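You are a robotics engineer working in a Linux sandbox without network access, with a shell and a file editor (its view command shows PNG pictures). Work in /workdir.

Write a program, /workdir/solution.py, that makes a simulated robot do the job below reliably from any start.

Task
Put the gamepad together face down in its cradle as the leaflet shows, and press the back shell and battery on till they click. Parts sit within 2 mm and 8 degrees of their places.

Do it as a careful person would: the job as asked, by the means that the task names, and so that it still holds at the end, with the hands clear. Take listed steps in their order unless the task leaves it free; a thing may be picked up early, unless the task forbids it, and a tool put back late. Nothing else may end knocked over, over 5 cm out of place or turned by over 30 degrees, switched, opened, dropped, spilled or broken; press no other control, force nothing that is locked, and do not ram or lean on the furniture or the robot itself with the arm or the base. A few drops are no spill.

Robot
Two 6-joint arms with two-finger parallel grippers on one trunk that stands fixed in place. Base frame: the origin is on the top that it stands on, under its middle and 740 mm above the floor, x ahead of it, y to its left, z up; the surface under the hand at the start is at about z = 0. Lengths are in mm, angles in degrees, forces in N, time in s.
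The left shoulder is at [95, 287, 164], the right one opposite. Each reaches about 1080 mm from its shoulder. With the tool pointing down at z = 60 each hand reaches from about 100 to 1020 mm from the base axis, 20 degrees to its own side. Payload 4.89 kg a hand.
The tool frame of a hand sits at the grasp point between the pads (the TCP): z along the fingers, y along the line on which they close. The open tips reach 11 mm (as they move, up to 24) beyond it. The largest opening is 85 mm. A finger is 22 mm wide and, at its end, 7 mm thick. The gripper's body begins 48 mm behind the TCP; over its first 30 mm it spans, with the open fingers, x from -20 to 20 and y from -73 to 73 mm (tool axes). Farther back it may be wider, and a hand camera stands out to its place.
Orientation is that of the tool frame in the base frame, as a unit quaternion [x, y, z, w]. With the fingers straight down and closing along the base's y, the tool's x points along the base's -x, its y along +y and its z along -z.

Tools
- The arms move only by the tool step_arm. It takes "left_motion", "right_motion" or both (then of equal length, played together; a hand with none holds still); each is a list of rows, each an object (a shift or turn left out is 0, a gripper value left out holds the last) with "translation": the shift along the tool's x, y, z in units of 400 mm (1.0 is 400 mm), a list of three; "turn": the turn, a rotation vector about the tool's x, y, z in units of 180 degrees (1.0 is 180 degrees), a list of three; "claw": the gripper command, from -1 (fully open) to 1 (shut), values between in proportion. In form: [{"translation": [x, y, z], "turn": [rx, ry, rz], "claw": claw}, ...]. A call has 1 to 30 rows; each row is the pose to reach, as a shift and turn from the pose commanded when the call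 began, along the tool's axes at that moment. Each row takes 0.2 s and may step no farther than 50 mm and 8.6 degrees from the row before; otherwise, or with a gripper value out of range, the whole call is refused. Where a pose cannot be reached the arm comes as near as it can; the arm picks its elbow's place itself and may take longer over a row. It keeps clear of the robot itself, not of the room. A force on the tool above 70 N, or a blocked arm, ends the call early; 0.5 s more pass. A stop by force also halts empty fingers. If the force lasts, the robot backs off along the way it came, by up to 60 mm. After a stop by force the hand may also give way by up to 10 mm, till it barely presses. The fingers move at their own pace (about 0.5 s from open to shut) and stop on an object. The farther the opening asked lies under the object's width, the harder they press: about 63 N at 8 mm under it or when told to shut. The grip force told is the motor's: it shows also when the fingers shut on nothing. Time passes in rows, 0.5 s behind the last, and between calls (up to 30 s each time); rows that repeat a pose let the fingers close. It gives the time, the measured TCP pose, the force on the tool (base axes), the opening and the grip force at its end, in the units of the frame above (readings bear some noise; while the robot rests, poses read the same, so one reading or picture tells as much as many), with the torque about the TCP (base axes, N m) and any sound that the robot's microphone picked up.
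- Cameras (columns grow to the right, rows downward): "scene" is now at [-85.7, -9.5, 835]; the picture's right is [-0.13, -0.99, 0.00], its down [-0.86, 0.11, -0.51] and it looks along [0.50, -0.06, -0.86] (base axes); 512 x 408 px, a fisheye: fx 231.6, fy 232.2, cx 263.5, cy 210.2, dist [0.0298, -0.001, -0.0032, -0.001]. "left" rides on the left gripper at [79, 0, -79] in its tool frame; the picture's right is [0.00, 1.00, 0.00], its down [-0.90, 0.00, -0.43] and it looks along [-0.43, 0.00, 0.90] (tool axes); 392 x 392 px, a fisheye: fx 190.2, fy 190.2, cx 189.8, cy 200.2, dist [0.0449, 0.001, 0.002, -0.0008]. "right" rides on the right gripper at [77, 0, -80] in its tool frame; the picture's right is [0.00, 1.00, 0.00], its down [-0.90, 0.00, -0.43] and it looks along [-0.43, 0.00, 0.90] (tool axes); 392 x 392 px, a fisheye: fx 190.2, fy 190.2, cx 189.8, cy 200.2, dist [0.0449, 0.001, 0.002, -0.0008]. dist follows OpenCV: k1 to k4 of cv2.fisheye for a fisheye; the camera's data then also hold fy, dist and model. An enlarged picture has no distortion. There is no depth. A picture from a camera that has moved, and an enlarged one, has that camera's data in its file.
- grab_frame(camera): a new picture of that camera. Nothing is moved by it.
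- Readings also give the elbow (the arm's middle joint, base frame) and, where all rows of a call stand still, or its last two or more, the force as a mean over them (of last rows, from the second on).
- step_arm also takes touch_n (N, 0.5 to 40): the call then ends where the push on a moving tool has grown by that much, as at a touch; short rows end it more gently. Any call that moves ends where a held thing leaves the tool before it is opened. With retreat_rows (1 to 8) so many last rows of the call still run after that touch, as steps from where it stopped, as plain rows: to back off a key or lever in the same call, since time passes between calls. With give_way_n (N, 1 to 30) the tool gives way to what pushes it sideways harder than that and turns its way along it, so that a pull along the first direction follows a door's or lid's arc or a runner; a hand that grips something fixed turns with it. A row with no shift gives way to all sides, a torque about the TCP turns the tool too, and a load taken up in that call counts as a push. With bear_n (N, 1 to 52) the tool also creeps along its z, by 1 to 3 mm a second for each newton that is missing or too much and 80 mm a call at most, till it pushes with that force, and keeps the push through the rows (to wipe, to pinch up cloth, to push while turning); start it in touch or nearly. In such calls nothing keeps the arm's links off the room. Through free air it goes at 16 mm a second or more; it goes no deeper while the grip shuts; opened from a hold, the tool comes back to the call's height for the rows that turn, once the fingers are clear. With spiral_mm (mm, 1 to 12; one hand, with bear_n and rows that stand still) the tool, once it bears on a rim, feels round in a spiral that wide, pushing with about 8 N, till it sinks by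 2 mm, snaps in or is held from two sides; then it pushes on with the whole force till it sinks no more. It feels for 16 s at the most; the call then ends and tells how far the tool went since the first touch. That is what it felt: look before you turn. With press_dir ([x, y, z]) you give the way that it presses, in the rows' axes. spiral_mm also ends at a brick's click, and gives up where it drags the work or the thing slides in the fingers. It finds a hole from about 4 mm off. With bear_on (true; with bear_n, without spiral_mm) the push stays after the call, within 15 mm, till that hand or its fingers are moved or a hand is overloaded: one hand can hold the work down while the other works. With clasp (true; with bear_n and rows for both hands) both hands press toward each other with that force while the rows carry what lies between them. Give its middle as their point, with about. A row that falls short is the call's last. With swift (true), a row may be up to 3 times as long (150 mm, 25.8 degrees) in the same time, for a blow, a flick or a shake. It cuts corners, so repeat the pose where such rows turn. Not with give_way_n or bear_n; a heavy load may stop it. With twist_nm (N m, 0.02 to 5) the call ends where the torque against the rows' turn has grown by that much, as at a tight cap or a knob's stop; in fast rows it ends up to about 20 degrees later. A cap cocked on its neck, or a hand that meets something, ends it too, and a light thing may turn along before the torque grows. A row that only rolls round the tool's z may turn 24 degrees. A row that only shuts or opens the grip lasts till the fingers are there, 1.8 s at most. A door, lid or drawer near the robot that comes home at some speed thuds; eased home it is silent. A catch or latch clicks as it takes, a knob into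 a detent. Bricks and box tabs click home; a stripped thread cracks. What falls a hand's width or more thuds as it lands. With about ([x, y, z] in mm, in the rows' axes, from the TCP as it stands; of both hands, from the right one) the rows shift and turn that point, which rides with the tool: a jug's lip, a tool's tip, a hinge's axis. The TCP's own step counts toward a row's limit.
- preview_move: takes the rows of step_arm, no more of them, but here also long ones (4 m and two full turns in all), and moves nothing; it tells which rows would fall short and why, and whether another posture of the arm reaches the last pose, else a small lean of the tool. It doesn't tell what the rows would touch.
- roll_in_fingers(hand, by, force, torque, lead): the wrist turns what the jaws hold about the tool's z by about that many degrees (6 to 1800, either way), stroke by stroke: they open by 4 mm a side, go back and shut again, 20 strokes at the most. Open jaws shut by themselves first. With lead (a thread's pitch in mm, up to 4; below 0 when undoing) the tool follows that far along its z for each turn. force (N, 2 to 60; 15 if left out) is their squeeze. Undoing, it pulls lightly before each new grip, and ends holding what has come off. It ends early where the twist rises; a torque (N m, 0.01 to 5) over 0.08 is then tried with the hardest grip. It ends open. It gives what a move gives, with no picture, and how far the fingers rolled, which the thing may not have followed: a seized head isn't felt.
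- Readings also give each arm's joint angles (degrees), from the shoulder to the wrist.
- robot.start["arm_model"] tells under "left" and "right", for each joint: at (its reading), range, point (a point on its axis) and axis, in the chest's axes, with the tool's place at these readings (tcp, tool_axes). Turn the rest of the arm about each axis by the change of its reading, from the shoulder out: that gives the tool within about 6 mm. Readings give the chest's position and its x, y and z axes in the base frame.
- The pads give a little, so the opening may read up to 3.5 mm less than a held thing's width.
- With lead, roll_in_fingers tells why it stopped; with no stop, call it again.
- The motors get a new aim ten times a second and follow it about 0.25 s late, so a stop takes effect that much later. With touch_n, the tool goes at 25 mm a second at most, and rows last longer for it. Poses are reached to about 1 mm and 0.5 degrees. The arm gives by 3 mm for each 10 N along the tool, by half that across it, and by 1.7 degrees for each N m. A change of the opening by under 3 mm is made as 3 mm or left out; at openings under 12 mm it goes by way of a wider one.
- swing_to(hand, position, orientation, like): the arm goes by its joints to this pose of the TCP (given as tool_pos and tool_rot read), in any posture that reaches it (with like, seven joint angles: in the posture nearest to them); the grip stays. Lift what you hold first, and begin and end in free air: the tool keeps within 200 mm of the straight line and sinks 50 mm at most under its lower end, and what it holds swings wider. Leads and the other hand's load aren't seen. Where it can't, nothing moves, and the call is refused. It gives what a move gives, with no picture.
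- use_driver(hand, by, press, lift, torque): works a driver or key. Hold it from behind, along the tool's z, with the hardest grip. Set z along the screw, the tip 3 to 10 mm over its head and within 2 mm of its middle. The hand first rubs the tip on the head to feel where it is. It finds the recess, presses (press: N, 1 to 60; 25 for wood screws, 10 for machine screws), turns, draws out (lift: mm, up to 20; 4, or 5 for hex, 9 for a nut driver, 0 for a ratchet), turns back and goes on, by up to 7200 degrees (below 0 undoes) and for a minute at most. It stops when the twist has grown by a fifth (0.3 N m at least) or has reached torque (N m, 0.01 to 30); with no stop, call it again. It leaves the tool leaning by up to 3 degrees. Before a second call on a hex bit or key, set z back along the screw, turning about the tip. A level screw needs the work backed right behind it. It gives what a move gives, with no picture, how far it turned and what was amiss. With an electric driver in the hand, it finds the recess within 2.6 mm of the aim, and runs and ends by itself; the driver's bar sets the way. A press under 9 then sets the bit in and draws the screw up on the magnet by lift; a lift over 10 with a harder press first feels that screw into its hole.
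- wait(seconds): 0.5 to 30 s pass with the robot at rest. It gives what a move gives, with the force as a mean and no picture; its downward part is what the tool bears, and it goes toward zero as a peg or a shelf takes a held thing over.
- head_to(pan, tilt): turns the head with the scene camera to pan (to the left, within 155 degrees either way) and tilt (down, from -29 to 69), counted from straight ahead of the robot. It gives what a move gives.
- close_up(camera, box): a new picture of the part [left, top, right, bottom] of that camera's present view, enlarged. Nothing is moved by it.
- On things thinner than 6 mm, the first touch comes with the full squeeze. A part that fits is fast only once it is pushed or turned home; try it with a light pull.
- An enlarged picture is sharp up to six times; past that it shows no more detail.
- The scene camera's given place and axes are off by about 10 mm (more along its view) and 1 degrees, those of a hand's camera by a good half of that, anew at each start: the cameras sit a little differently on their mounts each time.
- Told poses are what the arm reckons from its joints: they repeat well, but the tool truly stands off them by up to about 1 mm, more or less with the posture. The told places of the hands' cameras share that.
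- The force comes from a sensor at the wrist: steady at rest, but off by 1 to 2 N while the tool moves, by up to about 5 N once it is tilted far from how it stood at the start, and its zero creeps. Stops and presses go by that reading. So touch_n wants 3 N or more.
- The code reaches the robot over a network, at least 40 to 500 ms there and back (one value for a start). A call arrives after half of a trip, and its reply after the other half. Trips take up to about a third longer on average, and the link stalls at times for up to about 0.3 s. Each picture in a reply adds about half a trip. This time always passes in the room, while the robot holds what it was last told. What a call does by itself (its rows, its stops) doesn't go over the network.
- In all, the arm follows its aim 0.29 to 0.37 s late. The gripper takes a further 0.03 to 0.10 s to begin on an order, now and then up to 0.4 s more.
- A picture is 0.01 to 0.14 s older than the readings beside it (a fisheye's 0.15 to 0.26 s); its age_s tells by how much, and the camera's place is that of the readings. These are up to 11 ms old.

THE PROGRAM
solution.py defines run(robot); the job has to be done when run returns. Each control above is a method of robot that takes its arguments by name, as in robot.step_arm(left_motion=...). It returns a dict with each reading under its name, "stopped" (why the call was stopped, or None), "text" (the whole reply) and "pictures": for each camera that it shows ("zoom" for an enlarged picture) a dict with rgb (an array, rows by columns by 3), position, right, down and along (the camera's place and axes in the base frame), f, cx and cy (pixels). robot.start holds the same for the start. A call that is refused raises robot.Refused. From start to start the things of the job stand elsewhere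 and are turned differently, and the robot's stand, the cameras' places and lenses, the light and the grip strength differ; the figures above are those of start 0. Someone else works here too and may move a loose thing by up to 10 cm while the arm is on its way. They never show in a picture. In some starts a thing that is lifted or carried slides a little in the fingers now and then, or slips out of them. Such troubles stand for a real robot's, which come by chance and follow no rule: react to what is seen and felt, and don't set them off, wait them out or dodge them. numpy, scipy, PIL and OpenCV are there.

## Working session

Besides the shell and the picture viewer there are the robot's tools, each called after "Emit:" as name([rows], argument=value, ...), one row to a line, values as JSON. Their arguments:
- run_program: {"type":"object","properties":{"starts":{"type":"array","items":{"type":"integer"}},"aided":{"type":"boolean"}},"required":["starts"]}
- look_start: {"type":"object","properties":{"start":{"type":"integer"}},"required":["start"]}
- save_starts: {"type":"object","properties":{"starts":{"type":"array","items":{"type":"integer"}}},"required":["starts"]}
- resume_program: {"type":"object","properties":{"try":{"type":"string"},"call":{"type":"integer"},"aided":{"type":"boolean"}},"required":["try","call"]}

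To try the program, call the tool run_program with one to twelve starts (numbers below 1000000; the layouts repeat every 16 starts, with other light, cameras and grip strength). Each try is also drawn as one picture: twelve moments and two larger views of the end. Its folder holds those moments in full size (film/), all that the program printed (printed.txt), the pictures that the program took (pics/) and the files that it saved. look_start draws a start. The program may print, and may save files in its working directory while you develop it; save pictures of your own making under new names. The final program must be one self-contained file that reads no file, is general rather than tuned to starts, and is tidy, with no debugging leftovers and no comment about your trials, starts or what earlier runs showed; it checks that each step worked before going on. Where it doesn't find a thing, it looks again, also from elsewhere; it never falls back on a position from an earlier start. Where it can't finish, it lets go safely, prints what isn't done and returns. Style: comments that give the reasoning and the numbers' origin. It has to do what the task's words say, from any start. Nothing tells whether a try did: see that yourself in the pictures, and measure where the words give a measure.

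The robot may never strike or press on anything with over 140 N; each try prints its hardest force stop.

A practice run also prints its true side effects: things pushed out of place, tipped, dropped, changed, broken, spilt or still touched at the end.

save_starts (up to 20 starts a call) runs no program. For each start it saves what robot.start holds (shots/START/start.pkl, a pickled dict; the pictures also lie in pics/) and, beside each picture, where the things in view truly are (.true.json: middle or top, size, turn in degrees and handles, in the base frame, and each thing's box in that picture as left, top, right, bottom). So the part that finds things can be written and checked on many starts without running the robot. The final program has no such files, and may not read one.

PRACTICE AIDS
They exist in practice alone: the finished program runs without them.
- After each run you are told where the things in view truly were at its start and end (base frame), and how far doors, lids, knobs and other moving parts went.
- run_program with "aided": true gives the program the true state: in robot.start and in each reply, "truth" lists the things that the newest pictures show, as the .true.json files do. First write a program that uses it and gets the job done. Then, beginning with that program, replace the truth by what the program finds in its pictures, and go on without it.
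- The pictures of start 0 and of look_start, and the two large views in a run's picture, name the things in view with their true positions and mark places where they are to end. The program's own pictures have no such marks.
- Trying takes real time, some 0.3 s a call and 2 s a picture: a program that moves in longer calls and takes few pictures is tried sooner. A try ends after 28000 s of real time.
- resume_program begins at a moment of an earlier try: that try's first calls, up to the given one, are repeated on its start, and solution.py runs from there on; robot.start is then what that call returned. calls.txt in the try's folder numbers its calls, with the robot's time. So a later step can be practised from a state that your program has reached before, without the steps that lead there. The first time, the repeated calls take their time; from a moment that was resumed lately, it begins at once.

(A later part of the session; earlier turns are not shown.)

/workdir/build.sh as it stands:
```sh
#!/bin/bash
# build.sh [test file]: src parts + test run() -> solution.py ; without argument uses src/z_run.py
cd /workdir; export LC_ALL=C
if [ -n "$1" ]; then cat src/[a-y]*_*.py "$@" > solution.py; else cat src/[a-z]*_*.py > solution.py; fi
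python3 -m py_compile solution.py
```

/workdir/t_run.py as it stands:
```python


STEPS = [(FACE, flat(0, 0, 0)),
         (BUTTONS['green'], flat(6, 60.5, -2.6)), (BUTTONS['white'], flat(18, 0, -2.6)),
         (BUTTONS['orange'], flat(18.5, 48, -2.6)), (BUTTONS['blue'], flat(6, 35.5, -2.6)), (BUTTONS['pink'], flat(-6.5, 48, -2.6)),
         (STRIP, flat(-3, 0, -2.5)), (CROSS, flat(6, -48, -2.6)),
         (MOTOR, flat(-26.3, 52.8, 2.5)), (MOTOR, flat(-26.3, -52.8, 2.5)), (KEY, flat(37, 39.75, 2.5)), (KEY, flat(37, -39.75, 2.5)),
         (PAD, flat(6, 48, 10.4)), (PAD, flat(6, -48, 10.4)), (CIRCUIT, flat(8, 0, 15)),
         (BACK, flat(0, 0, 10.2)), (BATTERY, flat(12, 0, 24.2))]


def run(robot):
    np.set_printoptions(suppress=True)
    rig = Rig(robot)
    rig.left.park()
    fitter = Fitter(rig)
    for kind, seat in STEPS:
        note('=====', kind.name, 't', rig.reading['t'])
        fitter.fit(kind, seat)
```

```bash
cd /workdir && cat src/g_work.py; cat lastpics.py; cat dev.py
```

```text
# ---------------------------------------------------------------------------
# Taking parts and putting them in
# ---------------------------------------------------------------------------

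CARRY_Z = 100.0      # TCP height at which a held part clears the gamepad by 15 mm


def doubt(R, shifts, turns):
    """Ways for a fit, each as long as the pose is likely to be off along or about these axes."""
    ways = np.zeros((6, 6))
    ways[:3, :3], ways[3:, 3:] = R * shifts, R * turns
    return ways


class Held:
    """A part between the fingers, with its pose in the tool's frame."""

    def __init__(self, kind, T, width):
        self.kind, self.T, self.width = kind, T, width


class Fitter:
    def __init__(self, rig):
        self.rig, self.arm = rig, rig.right
        self.bench = Bench(rig)
        self.held = None
        self.last_seen = None

    # Taking

    def choose(self, kind, sighting, goal):
        """The best transfer that the arm can do, the route to its start and the pose at its end; else None."""
        arm, refused = self.arm, []
        terrain = Terrain(sighting.T[:3, 3], self.bench.things())
        for transfer in transfers(kind, sighting, terrain, goal, arm.pose):
            if any(turn_between(transfer.take, T) < 14 for T in refused + self.shunned):
                continue
            put = next((T for T in transfer.puts[:12] if arm.can_stand(T)), None)
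            if put is None:
                continue
            take = transfer.take
            route = arm.can_stand(take) and arm.plan(take @ pose(-STANDOFF * Z), [take, shifted(take, 40 * Z)],
                                                     transfer.grasp.width + PICK_GAPE, HOVER_Z)
            if route:
                note('chose cost %.1f w %d lean %.0f/%.0f yaw %.0f/%.0f refused %d' % (transfer.cost, transfer.grasp.width, leans(take[None])[0], leans(put[None])[0], yaw_and_lean(take[:3, :3])[0], yaw_and_lean(put[:3, :3])[0], len(refused)), apply(inv(take) @ sighting.T, kind.solid.middle).round(1))
                return transfer, route, put
            refused.append(take)
            if len(refused) > 60:
                break
        return None

    def look_again(self, kind, sighting):
        """The part's pose as the hand sees it just before it goes in.

        The arm's own error changes with its posture, and someone may have moved the part meanwhile.
        """
        T, bench = sighting.T, self.bench
        pictures, others = [self.arm.zoom(apply(T, kind.solid.corners), 10)], bench.near(T[:3, 3])
        ways = doubt(np.eye(3), 1.5, 2.0)
        # One picture does not tell a small part's height, but the ground under it does.
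        ground = bench.board[2, 3] + np.array([0, BOARD_TOP])
        gaps = apply(T, kind.solid.corners)[:, 2].min() - ground
        if (kind.small or kind is BATTERY) and np.abs(gaps).min() < 2.5:
            if tilt_of(T) < 3.5:
                T, ways = levelled(T), doubt(np.eye(3), 3.0, (0, 0, 4.0))
            T = shifted(T, Z * (ground[np.abs(gaps).argmin()] - apply(T, kind.solid.corners)[:, 2].min()))
            ways[2] = 0
        rough = search_pose(pictures, kind.solid, [T], grid_of(5, 0.7), 1.0, others, kind.colours)[0]
        fit = judged(pictures, kind, fit_pose(pictures, kind.solid, rough.T, ways, (1.5, 1.0, 0.6, 0.4), others, likely=True))
        note('again', (fit.T[:3, 3] - sighting.T[:3, 3]).round(2), 'turn %.1f tilt %.1f support %.2f/%.2f' % (turn_between(fit.T, T), tilt_of(fit.T), fit.support, fit.inside))
        if fit.support < 0.2 or fit.inside < 0.25:
            raise Failed('the %s is no longer where it was seen' % kind.name)
        return fit.T

    def take(self, kind, sighting, transfer, route):
        arm, width = self.arm, transfer.grasp.width
        arm.follow(route, width + PICK_GAPE)
        arm.anchor()
        T = self.look_again(kind, sighting)
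        take = T @ inv(sighting.T) @ transfer.take
        above = take @ pose(Z * (apply(inv(take) @ T, kind.solid.corners)[:, 2].min() - tip_depth(width) - 3))
        stopped = arm.play(straight(arm.aim, above, 4) + straight(above, take, 1.5) + [take] * 2, touch_n=TOUCH_N + 1)
        off = (inv(take) @ arm.pose)[:3, 3]
        note('down', off.round(2), '%.2f' % turn_between(take, arm.pose), arm.force, stopped)
        if off[2] < -1.2:
            self.shunned.append(transfer.take)
            raise Failed('the fingers met something beside the %s' % kind.name)
        arm.play([arm.aim] * 2, width - kind.squeeze)
        # The fingers bring the part to their middle.
        seen = inv(arm.pose) @ T
        self.held = Held(kind, shifted(seen, Y * (inv(transfer.grasp.T) - seen)[1, 3]), width)
        note('closed', arm.opening, arm.read('grip_force'), arm.force)
        self.check_hold()
        clear = shifted(arm.aim, 12 * Z)
        arm.follow(straight(arm.aim, clear, 4) + straight(clear, shifted(clear, 28 * Z), 14))
        self.check_hold()

    def holding(self):
        # The pads give, so the opening may read up to 3.5 mm under the part's width.
        return self.arm.read('grip_force') > 4 and -4 < self.arm.opening - self.held.width < 2

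    def check_hold(self):
        if not self.holding():
            raise Failed('the %s is not held as meant' % self.held.kind.name)

    def carry(self, end):
        self.arm.travel(end, height=CARRY_Z)
        self.check_hold()
        self.arm.anchor()

    # Putting in

    def see_held(self, pictures, height_known=False):
        """Measures how the part sits in the fingers, and gives its pose.

        One camera hardly tells a shift along the fingers from one toward itself, so the first is
        taken to be as at the grip, unless the picture shows that the part has slid.
        """
        held, tool = self.held, self.arm.pose
        expected = tool @ held.T
        fit = fit_pose(pictures, held.kind.solid, expected, doubt(tool[:3, :3], (1.0, 0.5, 0.2), (1.0, 2.0, 1.0)), likely=True)
        middle = held.kind.solid.middle
        if not height_known and (fit.support < 0.25 or np.linalg.norm(apply(fit.T, middle) - apply(expected, middle)) > 1.0):
            guesses = [tool @ nudged(held.T, apply(held.T, middle), np.r_[0, 0, 0, 0, pitch, 0]) for pitch in range(-24, 25, 6)]
            slides = np.array([[x, 0, z] for x in (-2, 0, 2) for z in range(-2, 9)]) @ tool[:3, :3].T
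            ways = doubt(tool[:3, :3], (1.0, 0.5, 3.0), (1.0, 6.0, 1.0))
            starts = [expected] + [rough.T for rough in search_pose(pictures, held.kind.solid, guesses, slides, 1.0)[:2]]
            fit = max((fit_pose(pictures, held.kind.solid, T, ways, likely=True) for T in starts), key=lambda fit: fit.support)
        note('held', (tool[:3, :3].T @ (apply(fit.T, middle) - apply(expected, middle))).round(2), (tool[:3, :3].T @ rotvec(fit.T[:3, :3] @ expected[:3, :3].T)).round(1), 'support %.2f' % fit.support)
        if fit.support < 0.15:
            raise Failed('the %s does not show between the fingers' % held.kind.name)
        held.T = inv(tool) @ fit.T
        return fit.T

    def see_gamepad(self, pictures, hiding=()):
        """Measures the pose of what is in the cradle, by the shell that lies on top; at first by the cradle."""
        bench = self.bench
        shells = [(solid, T) for solid, T in bench.gamepad() if solid in (FACE.solid, BACK.solid)]
        solid, T = shells[-1] if shells else (CRADLE, bench.shell @ flat(0, 0, -13))
        others = [thing for thing in bench.gamepad() if thing[0] is not solid] + list(hiding) + [(CRADLE, bench.cradle)] * bool(shells)
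        fit = fit_pose(pictures, solid, T, doubt(np.eye(3), 1.0, (0.3, 0.3, 0.5)), (2.0, 1.4, 1.0, 0.6, 0.4), others, likely=True)
        note('gamepad', (fit.T[:3, 3] - T[:3, 3]).round(2), rotvec(fit.T[:3, :3]).round(2), 'support %.2f' % fit.support)
        if fit.support < 0.12:
            raise Failed('the gamepad does not show in the cradle')
        bench.shell = fit.T @ inv(T) @ bench.shell

    def see_both(self, seat, height_known=False):
        """Pictures of the held part over its seat; gives the tool's pose that seats it."""
        arm, kind = self.arm, self.held.kind
        corners = np.vstack([apply(T, kind.solid.corners) for T in (arm.pose @ self.held.T, self.bench.shell @ seat)])
        pictures = [arm.zoom(apply(self.bench.shell, FACE.solid.corners), 12), arm.zoom(corners, 8)]
        part = self.see_held(pictures[1:], height_known)
        self.see_gamepad(pictures, [(kind.solid, part)])
        return kind.nearest(self.bench.shell @ seat, part) @ inv(self.held.T)

    def lower(self, seated, start, end):
        """Goes to start (mm over the seat) and feels its way down to end. Gives the height that it reached."""
        arm = self.arm
        over = shifted(seated, Z * max(start, arm.aim[2, 3] - seated[2, 3]))
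        begin, finish = shifted(seated, Z * start), shifted(seated, Z * end)
        arm.follow(straight(arm.aim, over) + straight(over, begin, 8))
        note('begin', (arm.pose[:3, 3] - begin[:3, 3]).round(2), rotvec(arm.pose[:3, :3] @ begin[:3, :3].T).round(2), arm.force)
        rest = arm.force
        stopped = arm.play(straight(begin, finish, 0.8) + [finish] * 2, touch_n=TOUCH_N)
        note('lower to %.1f:' % end, (arm.pose[:3, 3] - seated[:3, 3]).round(2), (arm.force - rest).round(1), stopped and stopped[:60])
        self.check_hold()
        return arm.pose[2, 3] - seated[2, 3]

    def feel_round(self, seated):
        """With the part on a rim, feels round for the way in. Gives the height over the seat that it reached."""
        arm = self.arm
        stopped = arm.play([arm.aim] * 2, bear_n=4, spiral_mm=1.5, press_dir=(-arm.aim[2, :3]).tolist())
        note('spiral', (arm.pose[:3, 3] - seated[:3, 3]).round(2), arm.force, stopped)
        self.check_hold()
        return arm.pose[2, 3] - seated[2, 3]

    def release_height(self, seated):
        """How far over its seat the part has to be let go for the fingers to have room."""
        terrain = Terrain(seated[:3, 3], self.bench.things())
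        for margin in (0.5, 0.0):
            lift = lifts(terrain.widened(margin), seated[None], self.held.width)[0]
            if lift < self.held.kind.drop + 1 - 2 * margin:
                return lift
        raise Failed('the %s has shifted too far in the fingers' % self.held.kind.name)

    def put_in(self, seat, put):
        arm, kind = self.arm, self.held.kind
        hover = max(24.0, kind.entry + 20) + (0 if kind.small else 10)
        self.carry(shifted(kind.nearest(self.bench.shell @ seat, put @ self.held.T) @ inv(self.held.T), hover * Z))
        seated = self.see_both(seat)
        for attempt in range(3):
            lift = self.release_height(seated)
            guided = max(lift + 1.0, min(kind.drop, kind.entry - 2))
            # Where the fingers have room, the part is put right down on its seat.
            height = self.lower(seated, max(kind.entry, lift) + 2.5, lift if lift > 0.3 else -1.0)
            if height > guided:
                height = self.feel_round(seated)
            if height <= guided:
                if height < lift - 0.6:
                    arm.move(shifted(arm.aim, (lift - height) * Z))
                self.let_go(RELEASE_GAPE, 30 * Z)
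                return
            arm.move(shifted(arm.aim, 4 * Z))
            arm.anchor()
            seated = self.see_both(seat, True)
        raise Failed('the %s does not go in' % kind.name)

    def let_go(self, gape, away):
        arm = self.arm
        arm.play([arm.aim] * 2, self.held.width + gape)
        self.last_seen = apply(arm.pose @ self.held.T, self.held.kind.solid.middle)
        self.held = None
        clear = shifted(arm.aim, away * 0.4)
        arm.follow(straight(arm.aim, clear, 4) + straight(clear, shifted(arm.aim, away), 10))

    # Checking and pressing home

    def see_in_seat(self, kind, seat):
        """Looks at the part at its seat; gives its pose in the seat's frame, or None if it does not show there."""
        arm, bench, solid = self.arm, self.bench, kind.solid
        corners = apply(bench.shell @ seat, solid.corners)
        pictures = [arm.zoom(apply(bench.shell, FACE.solid.corners), 12), arm.zoom(corners, 12)]
        if kind not in (FACE, BACK):
            self.see_gamepad(pictures, [(solid, bench.shell @ seat)])
        place, others = bench.shell @ seat, bench.gamepad() + [(CRADLE, bench.cradle)]
        # In its seat a part is held sideways, so what the picture shows as a shift is mostly height.
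        ways = doubt(np.eye(3), (0.3, 0.3, 2.0), 2.0)
        fit = fit_pose(pictures[1:], solid, place, ways, others=others, likely=True)
        tilts = [rot(bearing(azimuth, 90), 150 / solid.radius) for azimuth in range(0, 360, 60)]
        guesses = [nudged(shifted(place, 5 * Z), apply(place, solid.middle), np.r_[0, 0, 0, rotvec(R)]) for R in [np.eye(3)] + tilts]
        rough = search_pose(pictures[1:], solid, guesses, grid_of(1, 1, range(-3, 6)), 1.0, others)
        raised = max((fit_pose(pictures[1:], solid, guess.T, 2 * ways, others=others, likely=True) for guess in rough[:2]),
                     key=lambda fit: fit.support)
        if raised.support > fit.support + 0.05:
            fit = raised
        off = inv(place) @ fit.T
        note('CHECK', kind.name, off[:3, 3].round(2), rotvec(off[:3, :3]).round(1), 'support %.2f' % fit.support, 'raised %.2f' % raised.support)
        return off if fit.support > 0.25 else None

    def press(self, point, force, doubt):
        """Presses on the point with the shut finger tips. Tells whether something clicked, and the height of the point then."""
        arm = self.arm
        present = yaw_and_lean(arm.pose[:3, :3])[0]
        terrain = Terrain(point, self.bench.things()).widened(1.0)
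        yaws = sorted(range(-180, 180, 15), key=lambda yaw: abs(wrap(yaw - present)) / 100 - min(
            terrain.gaps(pose(point + tip_depth(0) * Z, tool_rotation(yaw))[None], hand_skin(0, 0))[0], 0) * 5)
        arm.touch_down(point, yaws, doubt)
        for push in np.linspace(0, force, int(np.ceil(force / 13)) + 1)[1:]:
            stopped = arm.play([arm.aim] * 4, bear_n=float(push))
            clicked = 'click' in self.rig.reading['text']
            note('press', push, arm.pose[:3, 3] - point - tip_depth(0) * Z, arm.force, stopped, self.rig.reading['text'].splitlines()[-1])
            if clicked:
                break
        height = arm.pose[2, 3] - tip_depth(0)
        arm.move(shifted(arm.aim, 35 * Z), step=10)
        arm.move(arm.aim, 45)
        return clicked, height

    def settle(self, kind, seat):
        """Sees to it that the part just let go sits in its seat. Tells whether it does."""
        for attempt in range(3):
            off = self.see_in_seat(kind, seat)
            if off is None:
                return False
            shift, turn = apply(off, kind.solid.middle) - kind.solid.middle, turn_between(kind.nearest(off, np.eye(4)), np.eye(4))
            # The job allows 2 mm and 8 degrees; the rest is left for the error of looking.
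            if np.linalg.norm(shift[:2]) < 1.2 and shift[2] < 1.2 + kind.proud and turn < min(5.0, 150 / kind.solid.radius):
                return True
            if attempt < 2:
                self.press(apply(self.bench.shell @ seat, kind.top) + Z * shift[2] / 2, 6.0, shift[2] / 2 + 3)
        return False

    def click_home(self, kind, seat):
        """Presses the part till it clicks. Tells whether it did."""
        top = apply(self.bench.shell @ seat, kind.top)
        clicked, height = self.press(top + Z * kind.proud / 2, 52.0, kind.proud / 2 + 3)
        note('CLICK', clicked, height - top[2])
        self.see_in_seat(kind, seat)
        return clicked

    # Parts that lie on their side, and mishaps

    def open_ground(self, kind, near, rolls):
        """Goals on free places of the kit board, for the part turned about its y by one of these angles."""
        bench = self.bench
        for spot in bench.free_spots(near):
            poses, costs = [], []
            for roll, yaw, S in itertools.product(rolls, range(0, 360, 30), kind.symmetries[:1] + kind.symmetries[kind.spins:]):
                poses.append(lying_at(kind.solid, rot(Z, yaw) @ rot(Y, roll), spot, spot[2]) @ S)
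                costs.append(0.15 * abs(abs(roll) - abs(rolls[0])))
            yield Goal(poses, Terrain(spot, bench.things()), 3.5, costs)

    def turn_over(self, kind, sighting):
        """Sets the part down in the open, upright if one grip allows it, else on its side."""
        upright, on_side = (0, 10, -10), (80, -80, 90, -90, 100, -100, 110, -110)
        for rolls in (upright, on_side) if tilt_of(sighting.T) > 105 else (upright,):
            for goal in self.open_ground(kind, sighting.T[:3, 3], rolls):
                choice = self.choose(kind, sighting, goal)
                if choice:
                    transfer, route, put = choice
                    self.take(kind, sighting, transfer, route)
                    self.set_down(put)
                    return
        raise Failed('there is no way to grip the %s' % kind.name)

    def set_down(self, put):
        """Lowers the held part onto the kit board, till it or a finger touches, and lets go."""
        arm, kind = self.arm, self.held.kind
        self.carry(shifted(put, 25 * Z))
        lowest = min(apply(arm.aim @ self.held.T, kind.solid.corners)[:, 2].min(),
                     apply(arm.aim, hand_skin(self.held.width, self.held.width))[:, 2].min())
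        self.lower(shifted(arm.aim, Z * (self.bench.cradle[2, 3] - lowest)), 8.0, -3.0)
        arm.move(shifted(arm.aim, 0.7 * Z))
        self.let_go(PICK_GAPE, -25 * arm.pose[:3, 2] + 15 * Z)

    def free_hand(self):
        """After a mishap: lifts the hand clear, and sets down whatever it still holds."""
        arm, held = self.arm, self.held
        if held:
            self.last_seen = apply(arm.pose @ held.T, held.kind.solid.middle)
            if not self.holding():
                arm.play([arm.aim] * 2, max(held.width, arm.opening) + RELEASE_GAPE)
                self.held = None
                self.last_seen[2] = Terrain(self.last_seen, self.bench.things()).at(self.last_seen) + held.kind.solid.middle[2]
        arm.play(straight(arm.aim, shifted(arm.aim, Z * max(0, CARRY_Z - arm.aim[2, 3])), 10))
        if self.held:
            for goal in self.open_ground(held.kind, self.last_seen, (0,)):
                for _, put in goal.options(Grasp(inv(held.T), held.width, 0.0)):
                    if arm.can_stand(put) and arm.plan(shifted(put, 25 * Z), [put], height=CARRY_Z):
                        return self.set_down(put)
            raise Failed('there is no place to set the %s down' % held.kind.name)

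    def bring(self, kind, seat):
        """Finds a part of this kind and does what it needs next. Tells whether it then sits in its seat."""
        bench = self.bench
        sighting = bench.find(kind, self.last_seen)
        self.last_seen = apply(sighting.T, kind.solid.middle)
        place = bench.shell @ seat
        goal = Goal([place @ S for S in kind.symmetries], Terrain(place[:3, 3], bench.things()), kind.drop)
        choice = tilt_of(sighting.T) < 40 and self.choose(kind, sighting, goal)
        if not choice:
            self.turn_over(kind, sighting)
            return False
        transfer, route, put = choice
        self.take(kind, sighting, transfer, route)
        self.put_in(seat, put)
        return self.settle(kind, seat) and (not kind.proud or self.click_home(kind, seat))

    def fit(self, kind, seat):
        """Brings a part of this kind into its seat (in the face shell's frame), trying again after mishaps."""
        self.last_seen, self.shunned = None, []
        for attempt in range(6):
            try:
                if self.bring(kind, seat):
                    self.bench.fitted.append((kind.solid, seat))
                    return
            except Failed as trouble:
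                print('%s: %s' % (kind.name, trouble))
                self.free_hand()
        raise Failed('the %s could not be put in' % kind.name)
import sys,glob,cv2,numpy as np
d=glob.glob('/workdir/runs/%03d_*%s'%(int(sys.argv[1].split(':')[0]),sys.argv[1].split(':')[1] if ':' in sys.argv[1] else ''))[0]
fs=sorted(glob.glob(d+'/pics/*.png')+glob.glob(d+'/pics/*.jpg'))
idx=[int(a) for a in sys.argv[2:]]
ims=[]
for i in idx:
    f=fs[i] if i<0 else next(f for f in fs if int(f.split('/')[-1].split('_')[0])>=i)
    im=cv2.resize(cv2.imread(f),(392,392))[::-1,::-1].copy(); cv2.putText(im,f.split('/')[-1][:3],(3,14),0,.5,(0,255,255),1); ims.append(im)
n=min(len(ims),4) if len(ims)!=6 else 3; ims+=[ims[0]*0]*(-len(ims)%n)
cv2.imwrite('/workdir/v/l.png',np.vstack([np.hstack(ims[i:i+n]) for i in range(0,len(ims),n)]))
import pickle,glob,time
import numpy as np
np.set_printoptions(precision=2,suppress=True,linewidth=170)
for f in sorted(glob.glob('/workdir/src/[a-y]*_*.py')): exec(compile(open(f).read(),f,'exec'))
def P(d):
    p=Picture(d,pose(d['position'],np.stack([d['right'],d['down'],d['along']],1)))
    if 'tool' in d: p.tool=pose(*d['tool']); p.opening=d.get('w',85)
    return p
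def draw(p,items,s=2,g=1.0,crop=None,others=()):
    im=cv2.resize((255*(p.rgb/255.)**(1/g)).astype(np.uint8),None,fx=s,fy=s,interpolation=cv2.INTER_CUBIC)
    for solid,T in items:
        e=Edges(p,solid,T,others)
        if not len(e): continue
        for q,o in zip(p.project(apply(T,e.points)),e.outline):
            cv2.circle(im,tuple(np.round(((q+.5)*s-.5)*8).astype(int)),8,(255,0,0) if o else (0,128,255),-1,cv2.LINE_AA,3)
    if crop: c=int(crop*s); im=im[c:-c,c:-c]
    return im[::-1,::-1]
def save(n,im): cv2.imwrite('/workdir/v/'+n+'.png',np.ascontiguousarray(im[...,::-1]))
def tile(ims,n):
    h=max(i.shape[0] for i in ims); w=max(i.shape[1] for i in ims)
    ims=[np.pad(i,((0,h-i.shape[0]),(0,w-i.shape[1]),(0,0))) for i in ims]; ims+=[ims[0]*0]*(-len(ims)%n)
    return np.vstack([np.hstack(ims[i:i+n]) for i in range(0,len(ims),n)])
def show(T): return '%s yaw %.1f tilt %.1f'%(T[:3,3],heading(T[:3,0]),tilt_of(T))
def dims(pics,solid,Ts,reaches=(1.5,1,.6,.4),groups=None,minn=12):
    """per edge group: shift (dx,dy,dz) and growth"""
    import copy
    if not isinstance(Ts,list): Ts=[Ts]*len(pics)
    for g in np.unique(solid.group):
        if g%3==2 or (groups and g not in groups): continue
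        V=[(Edges(p,solid,T,keep=solid.group==g),T) for p,T in zip(pics,Ts)]; V=[(v,T) for v,T in V if len(v)>2]
        if sum(len(v) for v,_ in V)<minn: continue
        x=np.zeros(4)
        def setp(x):
            for v,T in V: v.points=solid.points[v.index]+x[:3]+x[3]*solid.face_a[v.index]
        def mis(x): setp(x); return np.concatenate([v.misses(T) for v,T in V])
        for r in reaches:
            setp(x)
            for v,T in V: v.match(T,r)
            h=mis(x); J=np.array([mis(x+.01*e)-h for e in np.eye(4)]).T/.01; w=np.concatenate([v.weights for v,_ in V])
            x=x+robust_step(h,J,w,r,0.05)
        h=mis(x); q=solid.points[solid.group==g]
        sup=(w*np.exp(-(h/.2)**2)).mean()
        if sup>.15 and abs(x).max()>.17: print(' %s c%.0f,%.0f z%.1f s%.0fx%.0f -> %.1f %.1f %.1f g%.2f s%.1f'%('T' if g%3==0 else 'B',*((q.max(0)+q.min(0))/2)[:2],q[0,2],*np.ptp(q,axis=0)[:2],*x,sup))
def U(d):
    p=Picture(dict(rgb=cv2.imdecode(d['rgb'],1),f=d['f'][0],fy=d['f'][1],cx=d['centre'][0],cy=d['centre'][1],dist=d['dist'],model='fisheye' if d['dist'] is not None else ''),d['camera'])
    p.tool,p.opening,p.told=d['tool'],d['opening'],d['told']; return p
def Zp(run): return pickle.load(open(glob.glob('/workdir/runs/%03d_*/z.pkl'%run)[0],'rb'))
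def Zs(run): return {int(f.split('start')[1].split('/')[0]):pickle.load(open(f,'rb')) for f in glob.glob('/workdir/runs/%03d_*/z.pkl'%run)}
def white_of(v):
    px=np.vstack([U(d).rgb.reshape(-1,3) for d in v['survey'][:3]]).astype(float)
    px=px[(px.max(1)<250)&(px.min(1)>.6*px.max(1))]; b=px.sum(1); return np.median(px[b>np.percentile(b,60)],0)
def UW(ds,w):
    o=[U(d) for d in ds]
    for p in o: p.white=w
    return o
def kind_of(n):
    for k in [*BUTTONS.values()]:
        if n.split()[0]==k.name.split()[0]: return k
    for w,k in (('strip',STRIP),('cross',CROSS),('motor',MOTOR),('shoulder',KEY),('contact',PAD),('circuit',CIRCUIT),('face',FACE),('back',BACK),('battery',BATTERY)):
        if w in n: return k
```

```bash
cd /workdir && ./build.sh t_run.py && echo ok
```

```text
ok
```

Emit:
run_program(starts=[0,7,8,9])

```text
start 0: the program crashed; ended at 86 s after 80 calls; force stops 0; side effects: none; picture: runs/024_start0/film.png
truly, at the start (base frame, mm): gamepad face shell middle [390.0, 195.0, 26.0], turned -90.0 degrees; cross key middle [113.0, -76.0, 6.0], turned -121.0 degrees; orange gamepad button middle [143.0, 59.0, 6.0], turned -53.0 degrees; blue gamepad button middle [137.0, 135.0, 6.0], turned 45.0 degrees; menu key strip middle [275.0, 256.0, 16.0], turned 61.0 degrees; shoulder key middle [216.0, 168.0, 15.0], turned 82.0 degrees; shoulder key middle [350.0, 310.0, 6.0], turned -176.0 degrees; small vibration motor middle [258.0, 160.0, 19.0], turned 19.0 degrees; small vibration motor middle [159.0, 98.0, 9.0], turned -62.0 degrees; rubber contact pad middle [228.0, -145.0, 21.0], turned -90.0 degrees; rubber contact pad middle [228.0, -210.0, 21.0], turned -90.0 degrees; gamepad circuit board middle [300.0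, -210.0, 23.0], turned -90.0 degrees; gamepad back shell middle [395.0, -210.0, 19.0], turned -90.0 degrees; clip-on battery middle [431.0, -19.0, 17.0], turned -115.0 degrees; gamepad leaflet middle [587.0, -78.0, 133.0], turned -89.0 degrees; fuses case middle [667.0, 342.0, 32.0], turned -92.0 degrees
truly, at the end (base frame, mm): gamepad face shell middle [390.0, 195.0, 26.0], turned -90.0 degrees; cross key middle [113.0, -76.0, 6.0], turned -121.0 degrees; menu key strip middle [275.0, 256.0, 16.0], turned 61.0 degrees; shoulder key middle [216.0, 168.0, 15.0], turned 82.0 degrees; shoulder key middle [350.0, 310.0, 6.0], turned -176.0 degrees; small vibration motor middle [258.0, 160.0, 19.0], turned 19.0 degrees; small vibration motor middle [159.0, 98.0, 9.0], turned -62.0 degrees; rubber contact pad middle [228.0, -145.0, 21.0], turned -90.0 degrees; rubber contact pad middle [228.0, -210.0, 21.0], turned -90.0 degrees; gamepad circuit board middle [300.0, -210.0, 23.0], turned -90.0 degrees; gamepad back shell middle [395.0, -210.0, 19.0], turned -90.0 degrees; clip-on battery middle [431.0, -19.0, 17.0], turned -115.0 degrees; gamepad kit board middle [320.0, -10.0, 10.0], turned -90.0 degrees; gamepad cradle middle [255.0, -10.0, 20.0], turned -90.0 degrees; gamepad leaflet middle [587.0, -78.0, 133.0], turned -89.0 degrees; fuses case middle [667.0, 342.0, 32.0], turned -92.0 degrees
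[  31] ===== face shell t 40.3
[ 118] examine face shell [390. 194.  25.] -> [389.65, 194.94, 16.39] y-0.1 t0.5 support 0.40 inside 0.83 score 0.71
Traceback (most recent call last):
  File "solution.py", line 1935, in run
    fitter.fit(kind, seat)
    ~~~~~~~~~~^^^^^^^^^^^^
  File "solution.py", line 1910, in fit
    if self.bring(kind, seat):
       ~~~~~~~~~~^^^^^^^^^^^^
  File "solution.py", line 1892, in bring
    sighting = bench.find(kind, self.last_seen)
  File "solution.py", line 1367, in find
    sighting, tries = self.examine(kind, spot), tries - 1
                      ~~~~~~~~~~~~^^^^^^^^^^^^
  File "solution.py", line 1404, in examine
    return Sighting(T, self.clutter(pictures, kind, T))
                       ~~~~~~~~~~~~^^^^^^^^^^^^^^^^^^^
  File "solution.py", line 1429, in clutter
    telling, foreign = view.without(view.shown, [(kind.solid, T)])[cells], view.foreign[cells]
                       ~~~~~~~~~~~~~~~~~~~~~~~~~~~~~~~~~~~~~~~~~~~^^^^^^^
IndexError: index 262 is out of bounds for axis 1 with size 262

start 7: the program crashed; ended at 411 s after 191 calls; force stops 0; side effects: none; picture: runs/024_start7/film.png
truly, at the start (base frame, mm): gamepad face shell middle [390.0, 195.0, 26.0], turned -90.0 degrees; orange gamepad button middle [185.0, 315.0, 6.0], turned 135.0 degrees; menu key strip middle [281.0, 128.0, 16.0], turned 136.0 degrees; small vibration motor middle [326.0, 279.0, 19.0], turned 163.0 degrees; rubber contact pad middle [228.0, -145.0, 21.0], turned -90.0 degrees; rubber contact pad middle [228.0, -210.0, 21.0], turned -90.0 degrees; gamepad circuit board middle [300.0, -210.0, 23.0], turned -90.0 degrees; gamepad back shell middle [395.0, -210.0, 19.0], turned -90.0 degrees; clip-on battery middle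 [383.0, 42.0, 17.0], turned -25.0 degrees; gamepad leaflet middle [603.0, 12.0, 133.0], turned -85.0 degrees; springs case middle [660.0, 510.0, 32.0], turned -87.0 degrees; gamepad kit board middle [320.0, -10.0, 10.0], turned -90.0 degrees; fuses case middle [667.0, 342.0, 32.0], turned -92.0 degrees; gamepad cradle middle [255.0, -10.0, 20.0], turned -90.0 degrees; duster middle [299.0, 435.0, 23.0], its own corners [[287.0, 523.0, 25.0], [280.0, 437.0, 5.0], [260.0, 379.0, 10.0], [378.0, 436.0, 6.0]], 19% lying open
truly, at the end (base frame, mm): gamepad face shell middle [317.0, 69.0, 34.0], turned -90.0 degrees; cross key middle [174.0, 197.0, 6.0], turned -173.0 degrees; orange gamepad button middle [185.0, 315.0, 6.0], turned 135.0 degrees; green gamepad button middle [108.0, 215.0, 6.0], turned -107.0 degrees; pink gamepad button middle [129.0, 86.0, 6.0], turned 122.0 degrees; blue gamepad button middle [118.0, -29.0, 6.0], turned -137.0 degrees; white gamepad button middle [74.0, 260.0, 6.0], turned 67.0 degrees; menu key strip middle [281.0, 128.0, 16.0], turned 136.0 degrees; shoulder key middle [10.0, 119.0, 5.0], turned 85.0 degrees; shoulder key middle [172.0, 119.0, 6.0], turned 169.0 degrees; small vibration motor middle [326.0, 279.0, 19.0], turned 163.0 degrees; small vibration motor middle [170.0, 54.0, 9.0], turned 120.0 degrees; rubber contact pad middle [228.0, -145.0, 21.0], turned -90.0 degrees; rubber contact pad middle [228.0, -210.0, 21.0], turned -90.0 degrees; gamepad circuit board middle [300.0, -210.0, 23.0], turned -90.0 degrees; gamepad back shell middle [395.0, -210.0, 19.0], turned -90.0 degrees
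 support 0.14 inside 0.62 score 0.29
[ 264] examine face shell [316.  69.  25.] -> [312.76, 69.42, 20.19] y-0.4 t14.8 support 0.27 inside 0.80 score 0.51
[ 276] chose cost 7.4 w 56 lean 15/0 yaw -91/-90 refused 0 [ -0.  -11.   14.9]
[ 279] again [ 0.26 -0.26  0.96] turn 2.2 tilt 17.0 support 0.40/0.72
[ 281] down [ -0.19   0.02 -10.25] 0.32 [-0.1 -0.9 -0.3] stopped in row 14 (right hand): the force on the tool changed by as much as was asked; the commanded pose now lies on the row's line, as far along as the tool got
face shell: the fingers met something beside the face shell
[ 312] examine face shell [315.  69.  30.] -> [313.04, 69.37, 21.08] y-0.4 t15.2 support 0.29 inside 0.81 score 0.54
[ 323] chose cost 7.6 w 56 lean 15/0 yaw 89/90 refused 0 [ 0.  11.  14.9]
[ 328] again [-0.03 -0.1   1.18] turn 4.5 tilt 19.4 support 0.47/0.55
[ 332] down [ -0.19  -0.14 -11.21] 0.34 [-0.3 -0.7  0.2] stopped in row 15 (right hand): the force on the tool changed by as much as was asked; the commanded pose now lies on the row's line, as far along as the tool got
face shell: the fingers met something beside the face shell
[ 364] examine face shell [316.  69.  31.] -> [313.98, 69.25, 23.48] y-0.2 t18.7 support 0.39 inside 0.79 score 0.69
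[ 379] chose cost 9.2 w 56 lean 26/20 yaw 87/90 refused 0 [-1.7 11.  15.9]
[ 382] again [-0.68  0.6   0.12] turn 3.5 tilt 22.1 support 0.51/0.65
[ 385] down [ -0.04  -0.37 -16.63] 0.17 [-0.8 -1.6 -0.6] stopped in row 19 (right hand): the force on the tool changed by as much as was asked; the commanded pose now lies on the row's line, as far along as the tool got
face shell: the fingers met something beside the face shell
[ 418] examine face shell [317.  69.  33.] -> [312.81, 69.48, 20.1] y-0.7 t14.6 support 0.30 inside 0.79 score 0.53
face shell: there is no way to grip the face shell
[ 465] examine face shell [315.  69.  30.] -> [313.25, 69.43, 20.46] y-0.6 t15.4 support 0.31 inside 0.78 score 0.56
face shell: there is no way to grip the face shell
Traceback (most recent call last):
  File "solution.py", line 1935, in run
    fitter.fit(kind, seat)
    ~~~~~~~~~~^^^^^^^^^^^^
  File "solution.py", line 1916, in fit
    raise Failed('the %s could not be put in' % kind.name)
<run_path>.Failed: the face shell could not be put in

start 8: the program crashed; ended at 1234 s after 4993 calls; force stops 0; side effects: none; picture: runs/024_start8/film.png
truly, at the start (base frame, mm): gamepad face shell middle [406.0, 223.0, 26.0], turned 80.0 degrees; cross key middle [141.0, 188.0, 6.0], turned 174.0 degrees; green gamepad button middle [174.0, 353.0, 6.0], turned -88.0 degrees; menu key strip middle [212.0, 173.0, 16.0], turned 160.0 degrees; shoulder key middle [320.0, 354.0, 5.0], turned 151.0 degrees; shoulder key middle [260.0, 271.0, 15.0], turned -112.0 degrees; small vibration motor middle [273.0, 186.0, 19.0], turned 151.0 degrees; small vibration motor middle [163.0, 243.0, 9.0], turned -174.0 degrees; rubber contact pad middle [228.0, -95.0, 21.0],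 turned -90.0 degrees; rubber contact pad middle [228.0, -160.0, 21.0], turned -90.0 degrees; gamepad circuit board middle [300.0, -160.0, 23.0], turned -90.0 degrees; gamepad back shell middle [417.0, -103.0, 19.0], turned 93.0 degrees; clip-on battery middle [413.0, 90.0, 17.0], turned 97.0 degrees; gamepad leaflet middle [589.0, -22.0, 133.0], turned -87.0 degrees; springs case middle [660.0, 560.0, 32.0], turned -87.0 degrees; fuses case middle [667.0, 392.0, 32.0], turned -92.0 degrees
truly, at the end (base frame, mm): gamepad face shell middle [406.0, 223.0, 26.0], turned 80.0 degrees; cross key middle [141.0, 188.0, 6.0], turned 174.0 degrees; white gamepad button middle [133.0, 28.0, 6.0], turned -53.0 degrees; menu key strip middle [212.0, 173.0, 16.0], turned 160.0 degrees; shoulder key middle [320.0, 354.0, 5.0], turned 151.0 degrees; shoulder key middle [260.0, 271.0, 15.0], turned -112.0 degrees; small vibration motor middle [273.0, 186.0, 19.0], turned 151.0 degrees; small vibration motor middle [163.0, 243.0, 9.0], turned -174.0 degrees; rubber contact pad middle [228.0, -95.0, 21.0], turned -90.0 degrees; rubber contact pad middle [228.0, -160.0, 21.0], turned -90.0 degrees; gamepad circuit board middle [300.0, -160.0, 23.0], turned -90.0 degrees; gamepad back shell middle [417.0, -103.0, 19.0], turned 93.0 degrees; clip-on battery middle [413.0, 90.0, 17.0], turned 97.0 degrees; gamepad cradle middle [255.0, 40.0, 20.0], turned -90.0 degrees
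[  31] ===== face shell t 39.2
face shell: the face shell is not to be found
face shell: the face shell is not to be found
face shell: the face shell is not to be found
face shell: the face shell is not to be found
face shell: the face shell is not to be found
face shell: the face shell is not to be found
Traceback (most recent call last):
  File "solution.py", line 1935, in run
    fitter.fit(kind, seat)
    ~~~~~~~~~~^^^^^^^^^^^^
  File "solution.py", line 1916, in fit
    raise Failed('the %s could not be put in' % kind.name)
<run_path>.Failed: the face shell could not be put in

start 9: the program crashed; ended at 374 s after 240 calls; force stops 0; side effects: none; picture: runs/024_start9/film.png
truly, at the start (base frame, mm): gamepad face shell middle [393.0, 176.0, 26.0], turned 89.0 degrees; cross key middle [91.0, 190.0, 6.0], turned -3.0 degrees; orange gamepad button middle [314.0, 236.0, 16.0], turned -147.0 degrees; green gamepad button middle [138.0, -79.0, 6.0], turned 171.0 degrees; pink gamepad button middle [309.0, 274.0, 16.0], turned -122.0 degrees; blue gamepad button middle [159.0, 52.0, 6.0], turned 101.0 degrees; white gamepad button middle [140.0, 132.0, 6.0], turned -53.0 degrees; menu key strip middle [199.0, 303.0, 6.0], turned 24.0 degrees; shoulder key middle [176.0, 176.0, 5.0], turned 91.0 degrees; shoulder key middle [214.0, 182.0, 15.0], turned -33.0 degrees; small vibration motor middle [136.0, 90.0, 9.0], turned -141.0 degrees; small vibration motor middle [260.0, 303.0, 9.0], turned 7.0 degrees; rubber contact pad middle [228.0, -145.0, 21.0], turned -90.0 degrees; rubber contact pad middle [228.0, -210.0, 21.0], turned -90.0 degrees; gamepad circuit board middle [300.0, -210.0, 23.0], turned -90.0 degrees; gamepad back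 shell middle [395.0, -210.0, 19.0], turned -90.0 degrees
truly, at the end (base frame, mm): gamepad face shell middle [256.0, -10.0, 33.0], turned -90.0 degrees; cross key middle [91.0, 190.0, 6.0], turned -3.0 degrees; orange gamepad button middle [314.0, 236.0, 16.0], turned -147.0 degrees; green gamepad button middle [262.0, 51.0, 26.0], turned -38.0 degrees; pink gamepad button middle [309.0, 274.0, 16.0], turned -122.0 degrees; blue gamepad button middle [159.0, 52.0, 6.0], turned 101.0 degrees; menu key strip middle [199.0, 303.0, 6.0], turned 24.0 degrees; shoulder key middle [176.0, 176.0, 5.0], turned 91.0 degrees; shoulder key middle [214.0, 182.0, 15.0], turned -33.0 degrees; small vibration motor middle [136.0, 90.0, 9.0], turned -141.0 degrees; small vibration motor middle [260.0, 303.0, 9.0], turned 7.0 degrees; rubber contact pad middle [228.0, -145.0, 21.0], turned -90.0 degrees; rubber contact pad middle [228.0, -210.0, 21.0], turned -90.0 degrees; gamepad circuit board middle [300.0, -210.0, 23.0], turned -90.0 degrees; gamepad back shell middle [395.0, -210.0, 19.0], turned -90.0 degrees; clip-on battery middle [371.0, 26.0, 17.0], turned -147.0 degrees
sed 0.68
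[ 273] ===== orange button t 264.6
[ 281] examine orange button [314. 236.  16.] -> [313.64, 236.59, 9.18] y-0.8 t0.3 support 0.60 inside 0.64 score 0.86
[ 287] chose cost 3.7 w 14 lean 0/0 yaw 90/-75 refused 0 [ 5.   0.  27.3]
[ 289] again [ 0.3  -0.08  0.12] turn 0.1 tilt 0.0 support 0.69/0.18
orange button: the orange button is no longer where it was seen
[ 297] examine orange button [314. 237.  16.] -> [314.01, 236.44, 9.28] y1.1 t0.4 support 0.47 inside 0.64 score 0.72
[ 303] chose cost 3.7 w 14 lean 0/0 yaw 90/-75 refused 0 [ 5.   0.  27.3]
[ 306] again [-0.15  0.25  0.01] turn 0.1 tilt 0.0 support 0.68/0.16
orange button: the orange button is no longer where it was seen
[ 316] examine orange button [314. 236.  16.] -> [313.73, 236.5, 9.68] y14.1 t0.5 support 0.56 inside 0.63 score 0.81
[ 322] chose cost 3.7 w 14 lean 0/0 yaw 90/-75 refused 0 [ 5.  -0.  27.3]
[ 324] again [ 0.26 -0.05 -0.39] turn 0.1 tilt 0.0 support 0.69/0.19
orange button: the orange button is no longer where it was seen
[ 331] examine orange button [314. 237.  16.] -> [313.86, 236.47, 9.69] y13.2 t0.3 support 0.62 inside 0.67 score 0.88
[ 336] chose cost 3.7 w 14 lean 0/0 yaw 90/-75 refused 0 [ 5.   0.  27.3]
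[ 339] again [-0.04 -0.11 -0.39] turn 0.1 tilt 0.0 support 0.68/0.17
orange button: the orange button is no longer where it was seen
[ 347] examine orange button [314. 236.  16.] -> [313.88, 236.54, 9.51] y14.9 t0.2 support 0.55 inside 0.64 score 0.81
[ 356] chose cost 3.7 w 14 lean 0/0 yaw 90/-75 refused 0 [ 5.  -0.  27.3]
[ 358] again [-0.11  0.06 -0.21] turn 0.2 tilt 0.0 support 0.68/0.20
orange button: the orange button is no longer where it was seen
[ 366] examine orange button [314. 237.  16.] -> [313.78, 236.36, 9.55] y14.4 t0.1 support 0.51 inside 0.65 score 0.77
[ 372] chose cost 3.7 w 14 lean 0/0 yaw 90/-75 refused 0 [ 5.   0.  27.3]
[ 375] again [ 0.01  0.07 -0.26] turn 0.3 tilt 0.0 support 0.68/0.18
orange button: the orange button is no longer where it was seen
Traceback (most recent call last):
  File "solution.py", line 1935, in run
    fitter.fit(kind, seat)
    ~~~~~~~~~~^^^^^^^^^^^^
  File "solution.py", line 1916, in fit
    raise Failed('the %s could not be put in' % kind.name)
<run_path>.Failed: the orange button could not be put in
```

```bash
cd /workdir && head -c 2500 runs/024_start7/printed.txt; echo ......; head -c 6000 runs/024_start9/printed.txt; ls runs/024_start7/pics | head -60 | tr '\n' ' '
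```

```text
[  33] ===== face shell t 44.2
[ 122] examine face shell [390. 195.  25.] -> [390.69, 194.62, 14.93] y-0.1 t0.2 support 0.51 inside 0.77 score 0.79
[ 133] chose cost 1.5 w 56 lean 0/0 yaw -90/-90 refused 0 [ -0.  -11.   13.4]
[ 140] again [ 0.1  -0.25 -0.65] turn 0.2 tilt 0.1 support 0.58/0.72
[ 143] down [ 0.17  0.14 -0.44] 0.28 [-0.7  0.  -0.5] None
[ 145] closed 56.0 20.5 [-0.9  0.8  0.8]
face shell: stopped in row 8 (right hand): the held thing left the tool; the commanded pose is now the measured one
[ 181] examine face shell [273.  20.  26.] -> [278.76, 24.7, 8.03] y92.8 t1.2 support 0.14 inside 0.62 score 0.29
[ 264] examine face shell [316.  69.  25.] -> [312.76, 69.42, 20.19] y-0.4 t14.8 support 0.27 inside 0.80 score 0.51
[ 276] chose cost 7.4 w 56 lean 15/0 yaw -91/-90 refused 0 [ -0.  -11.   14.9]
[ 279] again [ 0.26 -0.26  0.96] turn 2.2 tilt 17.0 support 0.40/0.72
[ 281] down [ -0.19   0.02 -10.25] 0.32 [-0.1 -0.9 -0.3] stopped in row 14 (right hand): the force on the tool changed by as much as was asked; the commanded pose now lies on the row's line, as far along as the tool got
face shell: the fingers met something beside the face shell
[ 312] examine face shell [315.  69.  30.] -> [313.04, 69.37, 21.08] y-0.4 t15.2 support 0.29 inside 0.81 score 0.54
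[ 323] chose cost 7.6 w 56 lean 15/0 yaw 89/90 refused 0 [ 0.  11.  14.9]
[ 328] again [-0.03 -0.1   1.18] turn 4.5 tilt 19.4 support 0.47/0.55
[ 332] down [ -0.19  -0.14 -11.21] 0.34 [-0.3 -0.7  0.2] stopped in row 15 (right hand): the force on the tool changed by as much as was asked; the commanded pose now lies on the row's line, as far along as the tool got
face shell: the fingers met something beside the face shell
[ 364] examine face shell [316.  69.  31.] -> [313.98, 69.25, 23.48] y-0.2 t18.7 support 0.39 inside 0.79 score 0.69
[ 379] chose cost 9.2 w 56 lean 26/20 yaw 87/90 refused 0 [-1.7 11.  15.9]
[ 382] again [-0.68  0.6   0.12] turn 3.5 tilt 22.1 support 0.51/0.65
[ 385] down [ -0.04  -0.37 -16.63] 0.17 [-0.8 -1.6 -0.6] stopped in row 19 (right hand): the force on the tool changed by as much as was asked; the commanded pose now lies on the row's line, as far along as the tool got
face shell: the fingers met something beside the face shell
[ 418] examine face shell [317.  69.  33.] -> [312.81, 69.48, 20.1] y-0.7 t14.6 support 0.30 inside 0.79 score 0.53
face shell: there is no way to grip the face shell
[ 465] examine face shell [315.  69.  30.] -> [313.25, 69.43, 20.46] y-0.6 t15.......
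[  37] ===== face shell t 50.1
[ 125] examine face shell [393. 176.  25.] -> [393.19, 175.93, 15.53] y178.7 t0.0 support 0.54 inside 0.78 score 0.84
[ 136] chose cost 1.5 w 56 lean 0/0 yaw -91/90 refused 0 [ 0.  11.  13.4]
[ 143] again [ 0.04 -0.23 -0.62] turn 0.5 tilt 0.5 support 0.56/0.75
[ 146] down [0.02 0.27 0.37] 0.40 [0.1 0.3 0.5] None
[ 148] closed 56.0 29.5 [0.2 0.6 0.3]
[ 159] held [-0.46  0.27 -0.09] [-0.3 -0.   0.1] support 0.51
[ 160] gamepad [ 0.17  0.35 -0.71] [ 0.08 -0.   -0.11] support 0.53
[ 162] begin [0.03 0.36 0.06] [ 0.29 -0.07  0.09] [0.3 0.2 0. ]
[ 166] lower to -1.0: [-0.07  0.16  0.16] [0.3 0.4 0.1] stopped in row 14 (right hand): the force on the tool change
[ 170] CHECK face shell [ 0.32 -0.03  0.67] [-0.1 -0.5  0.1] support 0.54 raised 0.54
[ 170] ===== green button t 164.6
[ 180] examine green button [137. -79.   6.] -> [137.41, -79.02, -0.35] y12.0 t0.3 support 0.44 inside 0.94 score 0.82
[ 185] chose cost 6.6 w 14 lean 0/0 yaw -150/-0 refused 0 [ 0.   0.  28.3]
[ 187] again [-0.3  -0.62 -0.35] turn 0.3 tilt 0.0 support 0.54/1.00
[ 190] down [-0.23  0.17 -0.27] 0.28 [0.4 0.5 0. ] None
[ 191] closed 14.0 17.7 [0.5 0.6 0.2]
[ 201] held [ 0.17 -0.16  0.06] [ 0.2 -0.5  0. ] support 0.61
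[ 201] gamepad [ 0.4  -0.31  0.61] [ 0.03 -0.06 -0.05] support 0.55
[ 203] begin [-0.12 -0.31 -0.09] [ 0.16  0.01 -0.  ] [0.2 0.2 0.6]
[ 206] lower to 6.7: [ 0.18 -0.11  6.81] [ 0.   0.2 -0.2] None
[ 210] gamepad [-0.05  0.13  0.08] [ 0.05 -0.11 -0.04] support 0.53
[ 211] CHECK green button [ 0.05 -0.   -0.18] [ 0.3  0.4 -0.1] support 0.67 raised 0.66
[ 211] ===== white button t 211.5
[ 235] examine white button [140. 132.   6.] -> [139.86, 132.12, 0.18] y-2.2 t0.7 support 0.67 inside 0.77 score 0.98
[ 242] chose cost 4.5 w 14 lean 0/0 yaw 150/90 refused 0 [ 0.   0.  25.8]
[ 245] again [-0.42 -0.07 -0.89] turn 0.2 tilt 0.0 support 0.74/0.76
[ 247] down [ 0.14  0.33 -0.17] 0.16 [0.2 0.  0.4] None
[ 248] closed 14.0 17.7 [0.3 0.  0.7]
[ 255] held [-0.06  0.41  0.04] [ 0.2 -0.2  0. ] support 0.60
[ 255] gamepad [-0.41  0.47 -0.03] [ 0.04 -0.07 -0.  ] support 0.53
[ 257] begin [ 0.09  0.4  -0.41] [-0.03  0.01  0.  ] [0.6 0.2 0.5]
[ 262] lower to 3.4: [0.29 0.5  3.79] [-0.5 -0.1  0.6] None
[ 273] gamepad [ 0.75 -0.15 -0.17] [ 0.01 -0.07  0.04] support 0.50
[ 273] CHECK white button [ 0.14  0.06 -0.03] [0.2 0.4 0. ] support 0.68 raised 0.68
[ 273] ===== orange button t 264.6
[ 281] examine orange button [314. 236.  16.] -> [313.64, 236.59, 9.18] y-0.8 t0.3 support 0.60 inside 0.64 score 0.86
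[ 287] chose cost 3.7 w 14 lean 0/0 yaw 90/-75 refused 0 [ 5.   0.  27.3]
[ 289] again [ 0.3  -0.08  0.12] turn 0.1 tilt 0.0 support 0.69/0.18
orange button: the orange button is no longer where it was seen
[ 297] examine orange button [314. 237.  16.] -> [314.01, 236.44, 9.28] y1.1 t0.4 support 0.47 inside 0.64 score 0.72
[ 303] chose cost 3.7 w 14 lean 0/0 yaw 90/-75 refused 0 [ 5.   0.  27.3]
[ 306] again [-0.15  0.25  0.01] turn 0.1 tilt 0.0 support 0.68/0.16
orange button: the orange button is no longer where it was seen
[ 316] examine orange button [314. 236.  16.] -> [313.73, 236.5, 9.68] y14.1 t0.5 support 0.56 inside 0.63 score 0.81
[ 322] chose cost 3.7 w 14 lean 0/0 yaw 90/-75 refused 0 [ 5.  -0.  27.3]
[ 324] again [ 0.26 -0.05 -0.39] turn 0.1 tilt 0.0 support 0.69/0.19
orange button: the orange button is no longer where it was seen
[ 331] examine orange button [314. 237.  16.] -> [313.86, 236.47, 9.69] y13.2 t0.3 support 0.62 inside 0.67 score 0.88
[ 336] chose cost 3.7 w 14 lean 0/0 yaw 90/-75 refused 0 [ 5.   0.  27.3]
[ 339] again [-0.04 -0.11 -0.39] turn 0.1 tilt 0.0 support 0.68/0.17
orange button: the orange button is no longer where it was seen
[ 347] examine orange button [314. 236.  16.] -> [313.88, 236.54, 9.51] y14.9 t0.2 support 0.55 inside 0.64 score 0.81
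[ 356] chose cost 3.7 w 14 lean 0/0 yaw 90/-75 refused 0 [ 5.  -0.  27.3]
[ 358] again [-0.11  0.06 -0.21] turn 0.2 tilt 0.0 support 0.68/0.20
orange button: the orange button is no longer where it was seen
[ 366] examine orange button [314. 237.  16.] -> [313.78, 236.36, 9.55] y14.4 t0.1 support 0.51 inside 0.65 score 0.77
[ 372] chose cost 3.7 w 14 lean 0/0 yaw 90/-75 refused 0 [ 5.   0.  27.3]
[ 375] again [ 0.01  0.07 -0.26] turn 0.3 tilt 0.0 support 0.68/0.18
orange button: the orange button is no longer where it was seen
Traceback (most recent call last):
  File "solution.py", line 1935, in run
    fitter.fit(kind, seat)
    ~~~~~~~~~~^^^^^^^^^^^^
  File "solution.py", line 1916, in fit
    raise Failed('the %s could not be put in' % kind.name)
<run_path>.Failed: the orange button could not be put in
000_left.json 000_left.png 000_right.json 000_right.png 000_scene.json 000_scene.png 007_right.json 007_right.png 008_zoom.json 008_zoom.png 012_zoom.json 012_zoom.png 015_zoom.json 015_zoom.png 019_zoom.json 019_zoom.png 023_zoom.json 023_zoom.png 026_zoom.json 026_zoom.png 030_zoom.json 030_zoom.png 033_zoom.json 033_zoom.png 042_zoom.json 042_zoom.png 046_zoom.json 046_zoom.png 049_zoom.json 049_zoom.png 056_zoom.json 056_zoom.png 062_zoom.json 062_zoom.png 082_zoom.json 082_zoom.png 086_zoom.json 086_zoom.png 090_zoom.json 090_zoom.png 093_zoom.json 093_zoom.png 100_zoom.json 100_zoom.png 112_zoom.json 112_zoom.png 115_zoom.json 115_zoom.png 119_zoom.json 119_zoom.png 129_zoom.json 129_zoom.png 132_zoom.json 132_zoom.png 136_zoom.json 136_zoom.png 139_zoom.json 139_zoom.png 142_zoom.json 142_zoom.png 
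```

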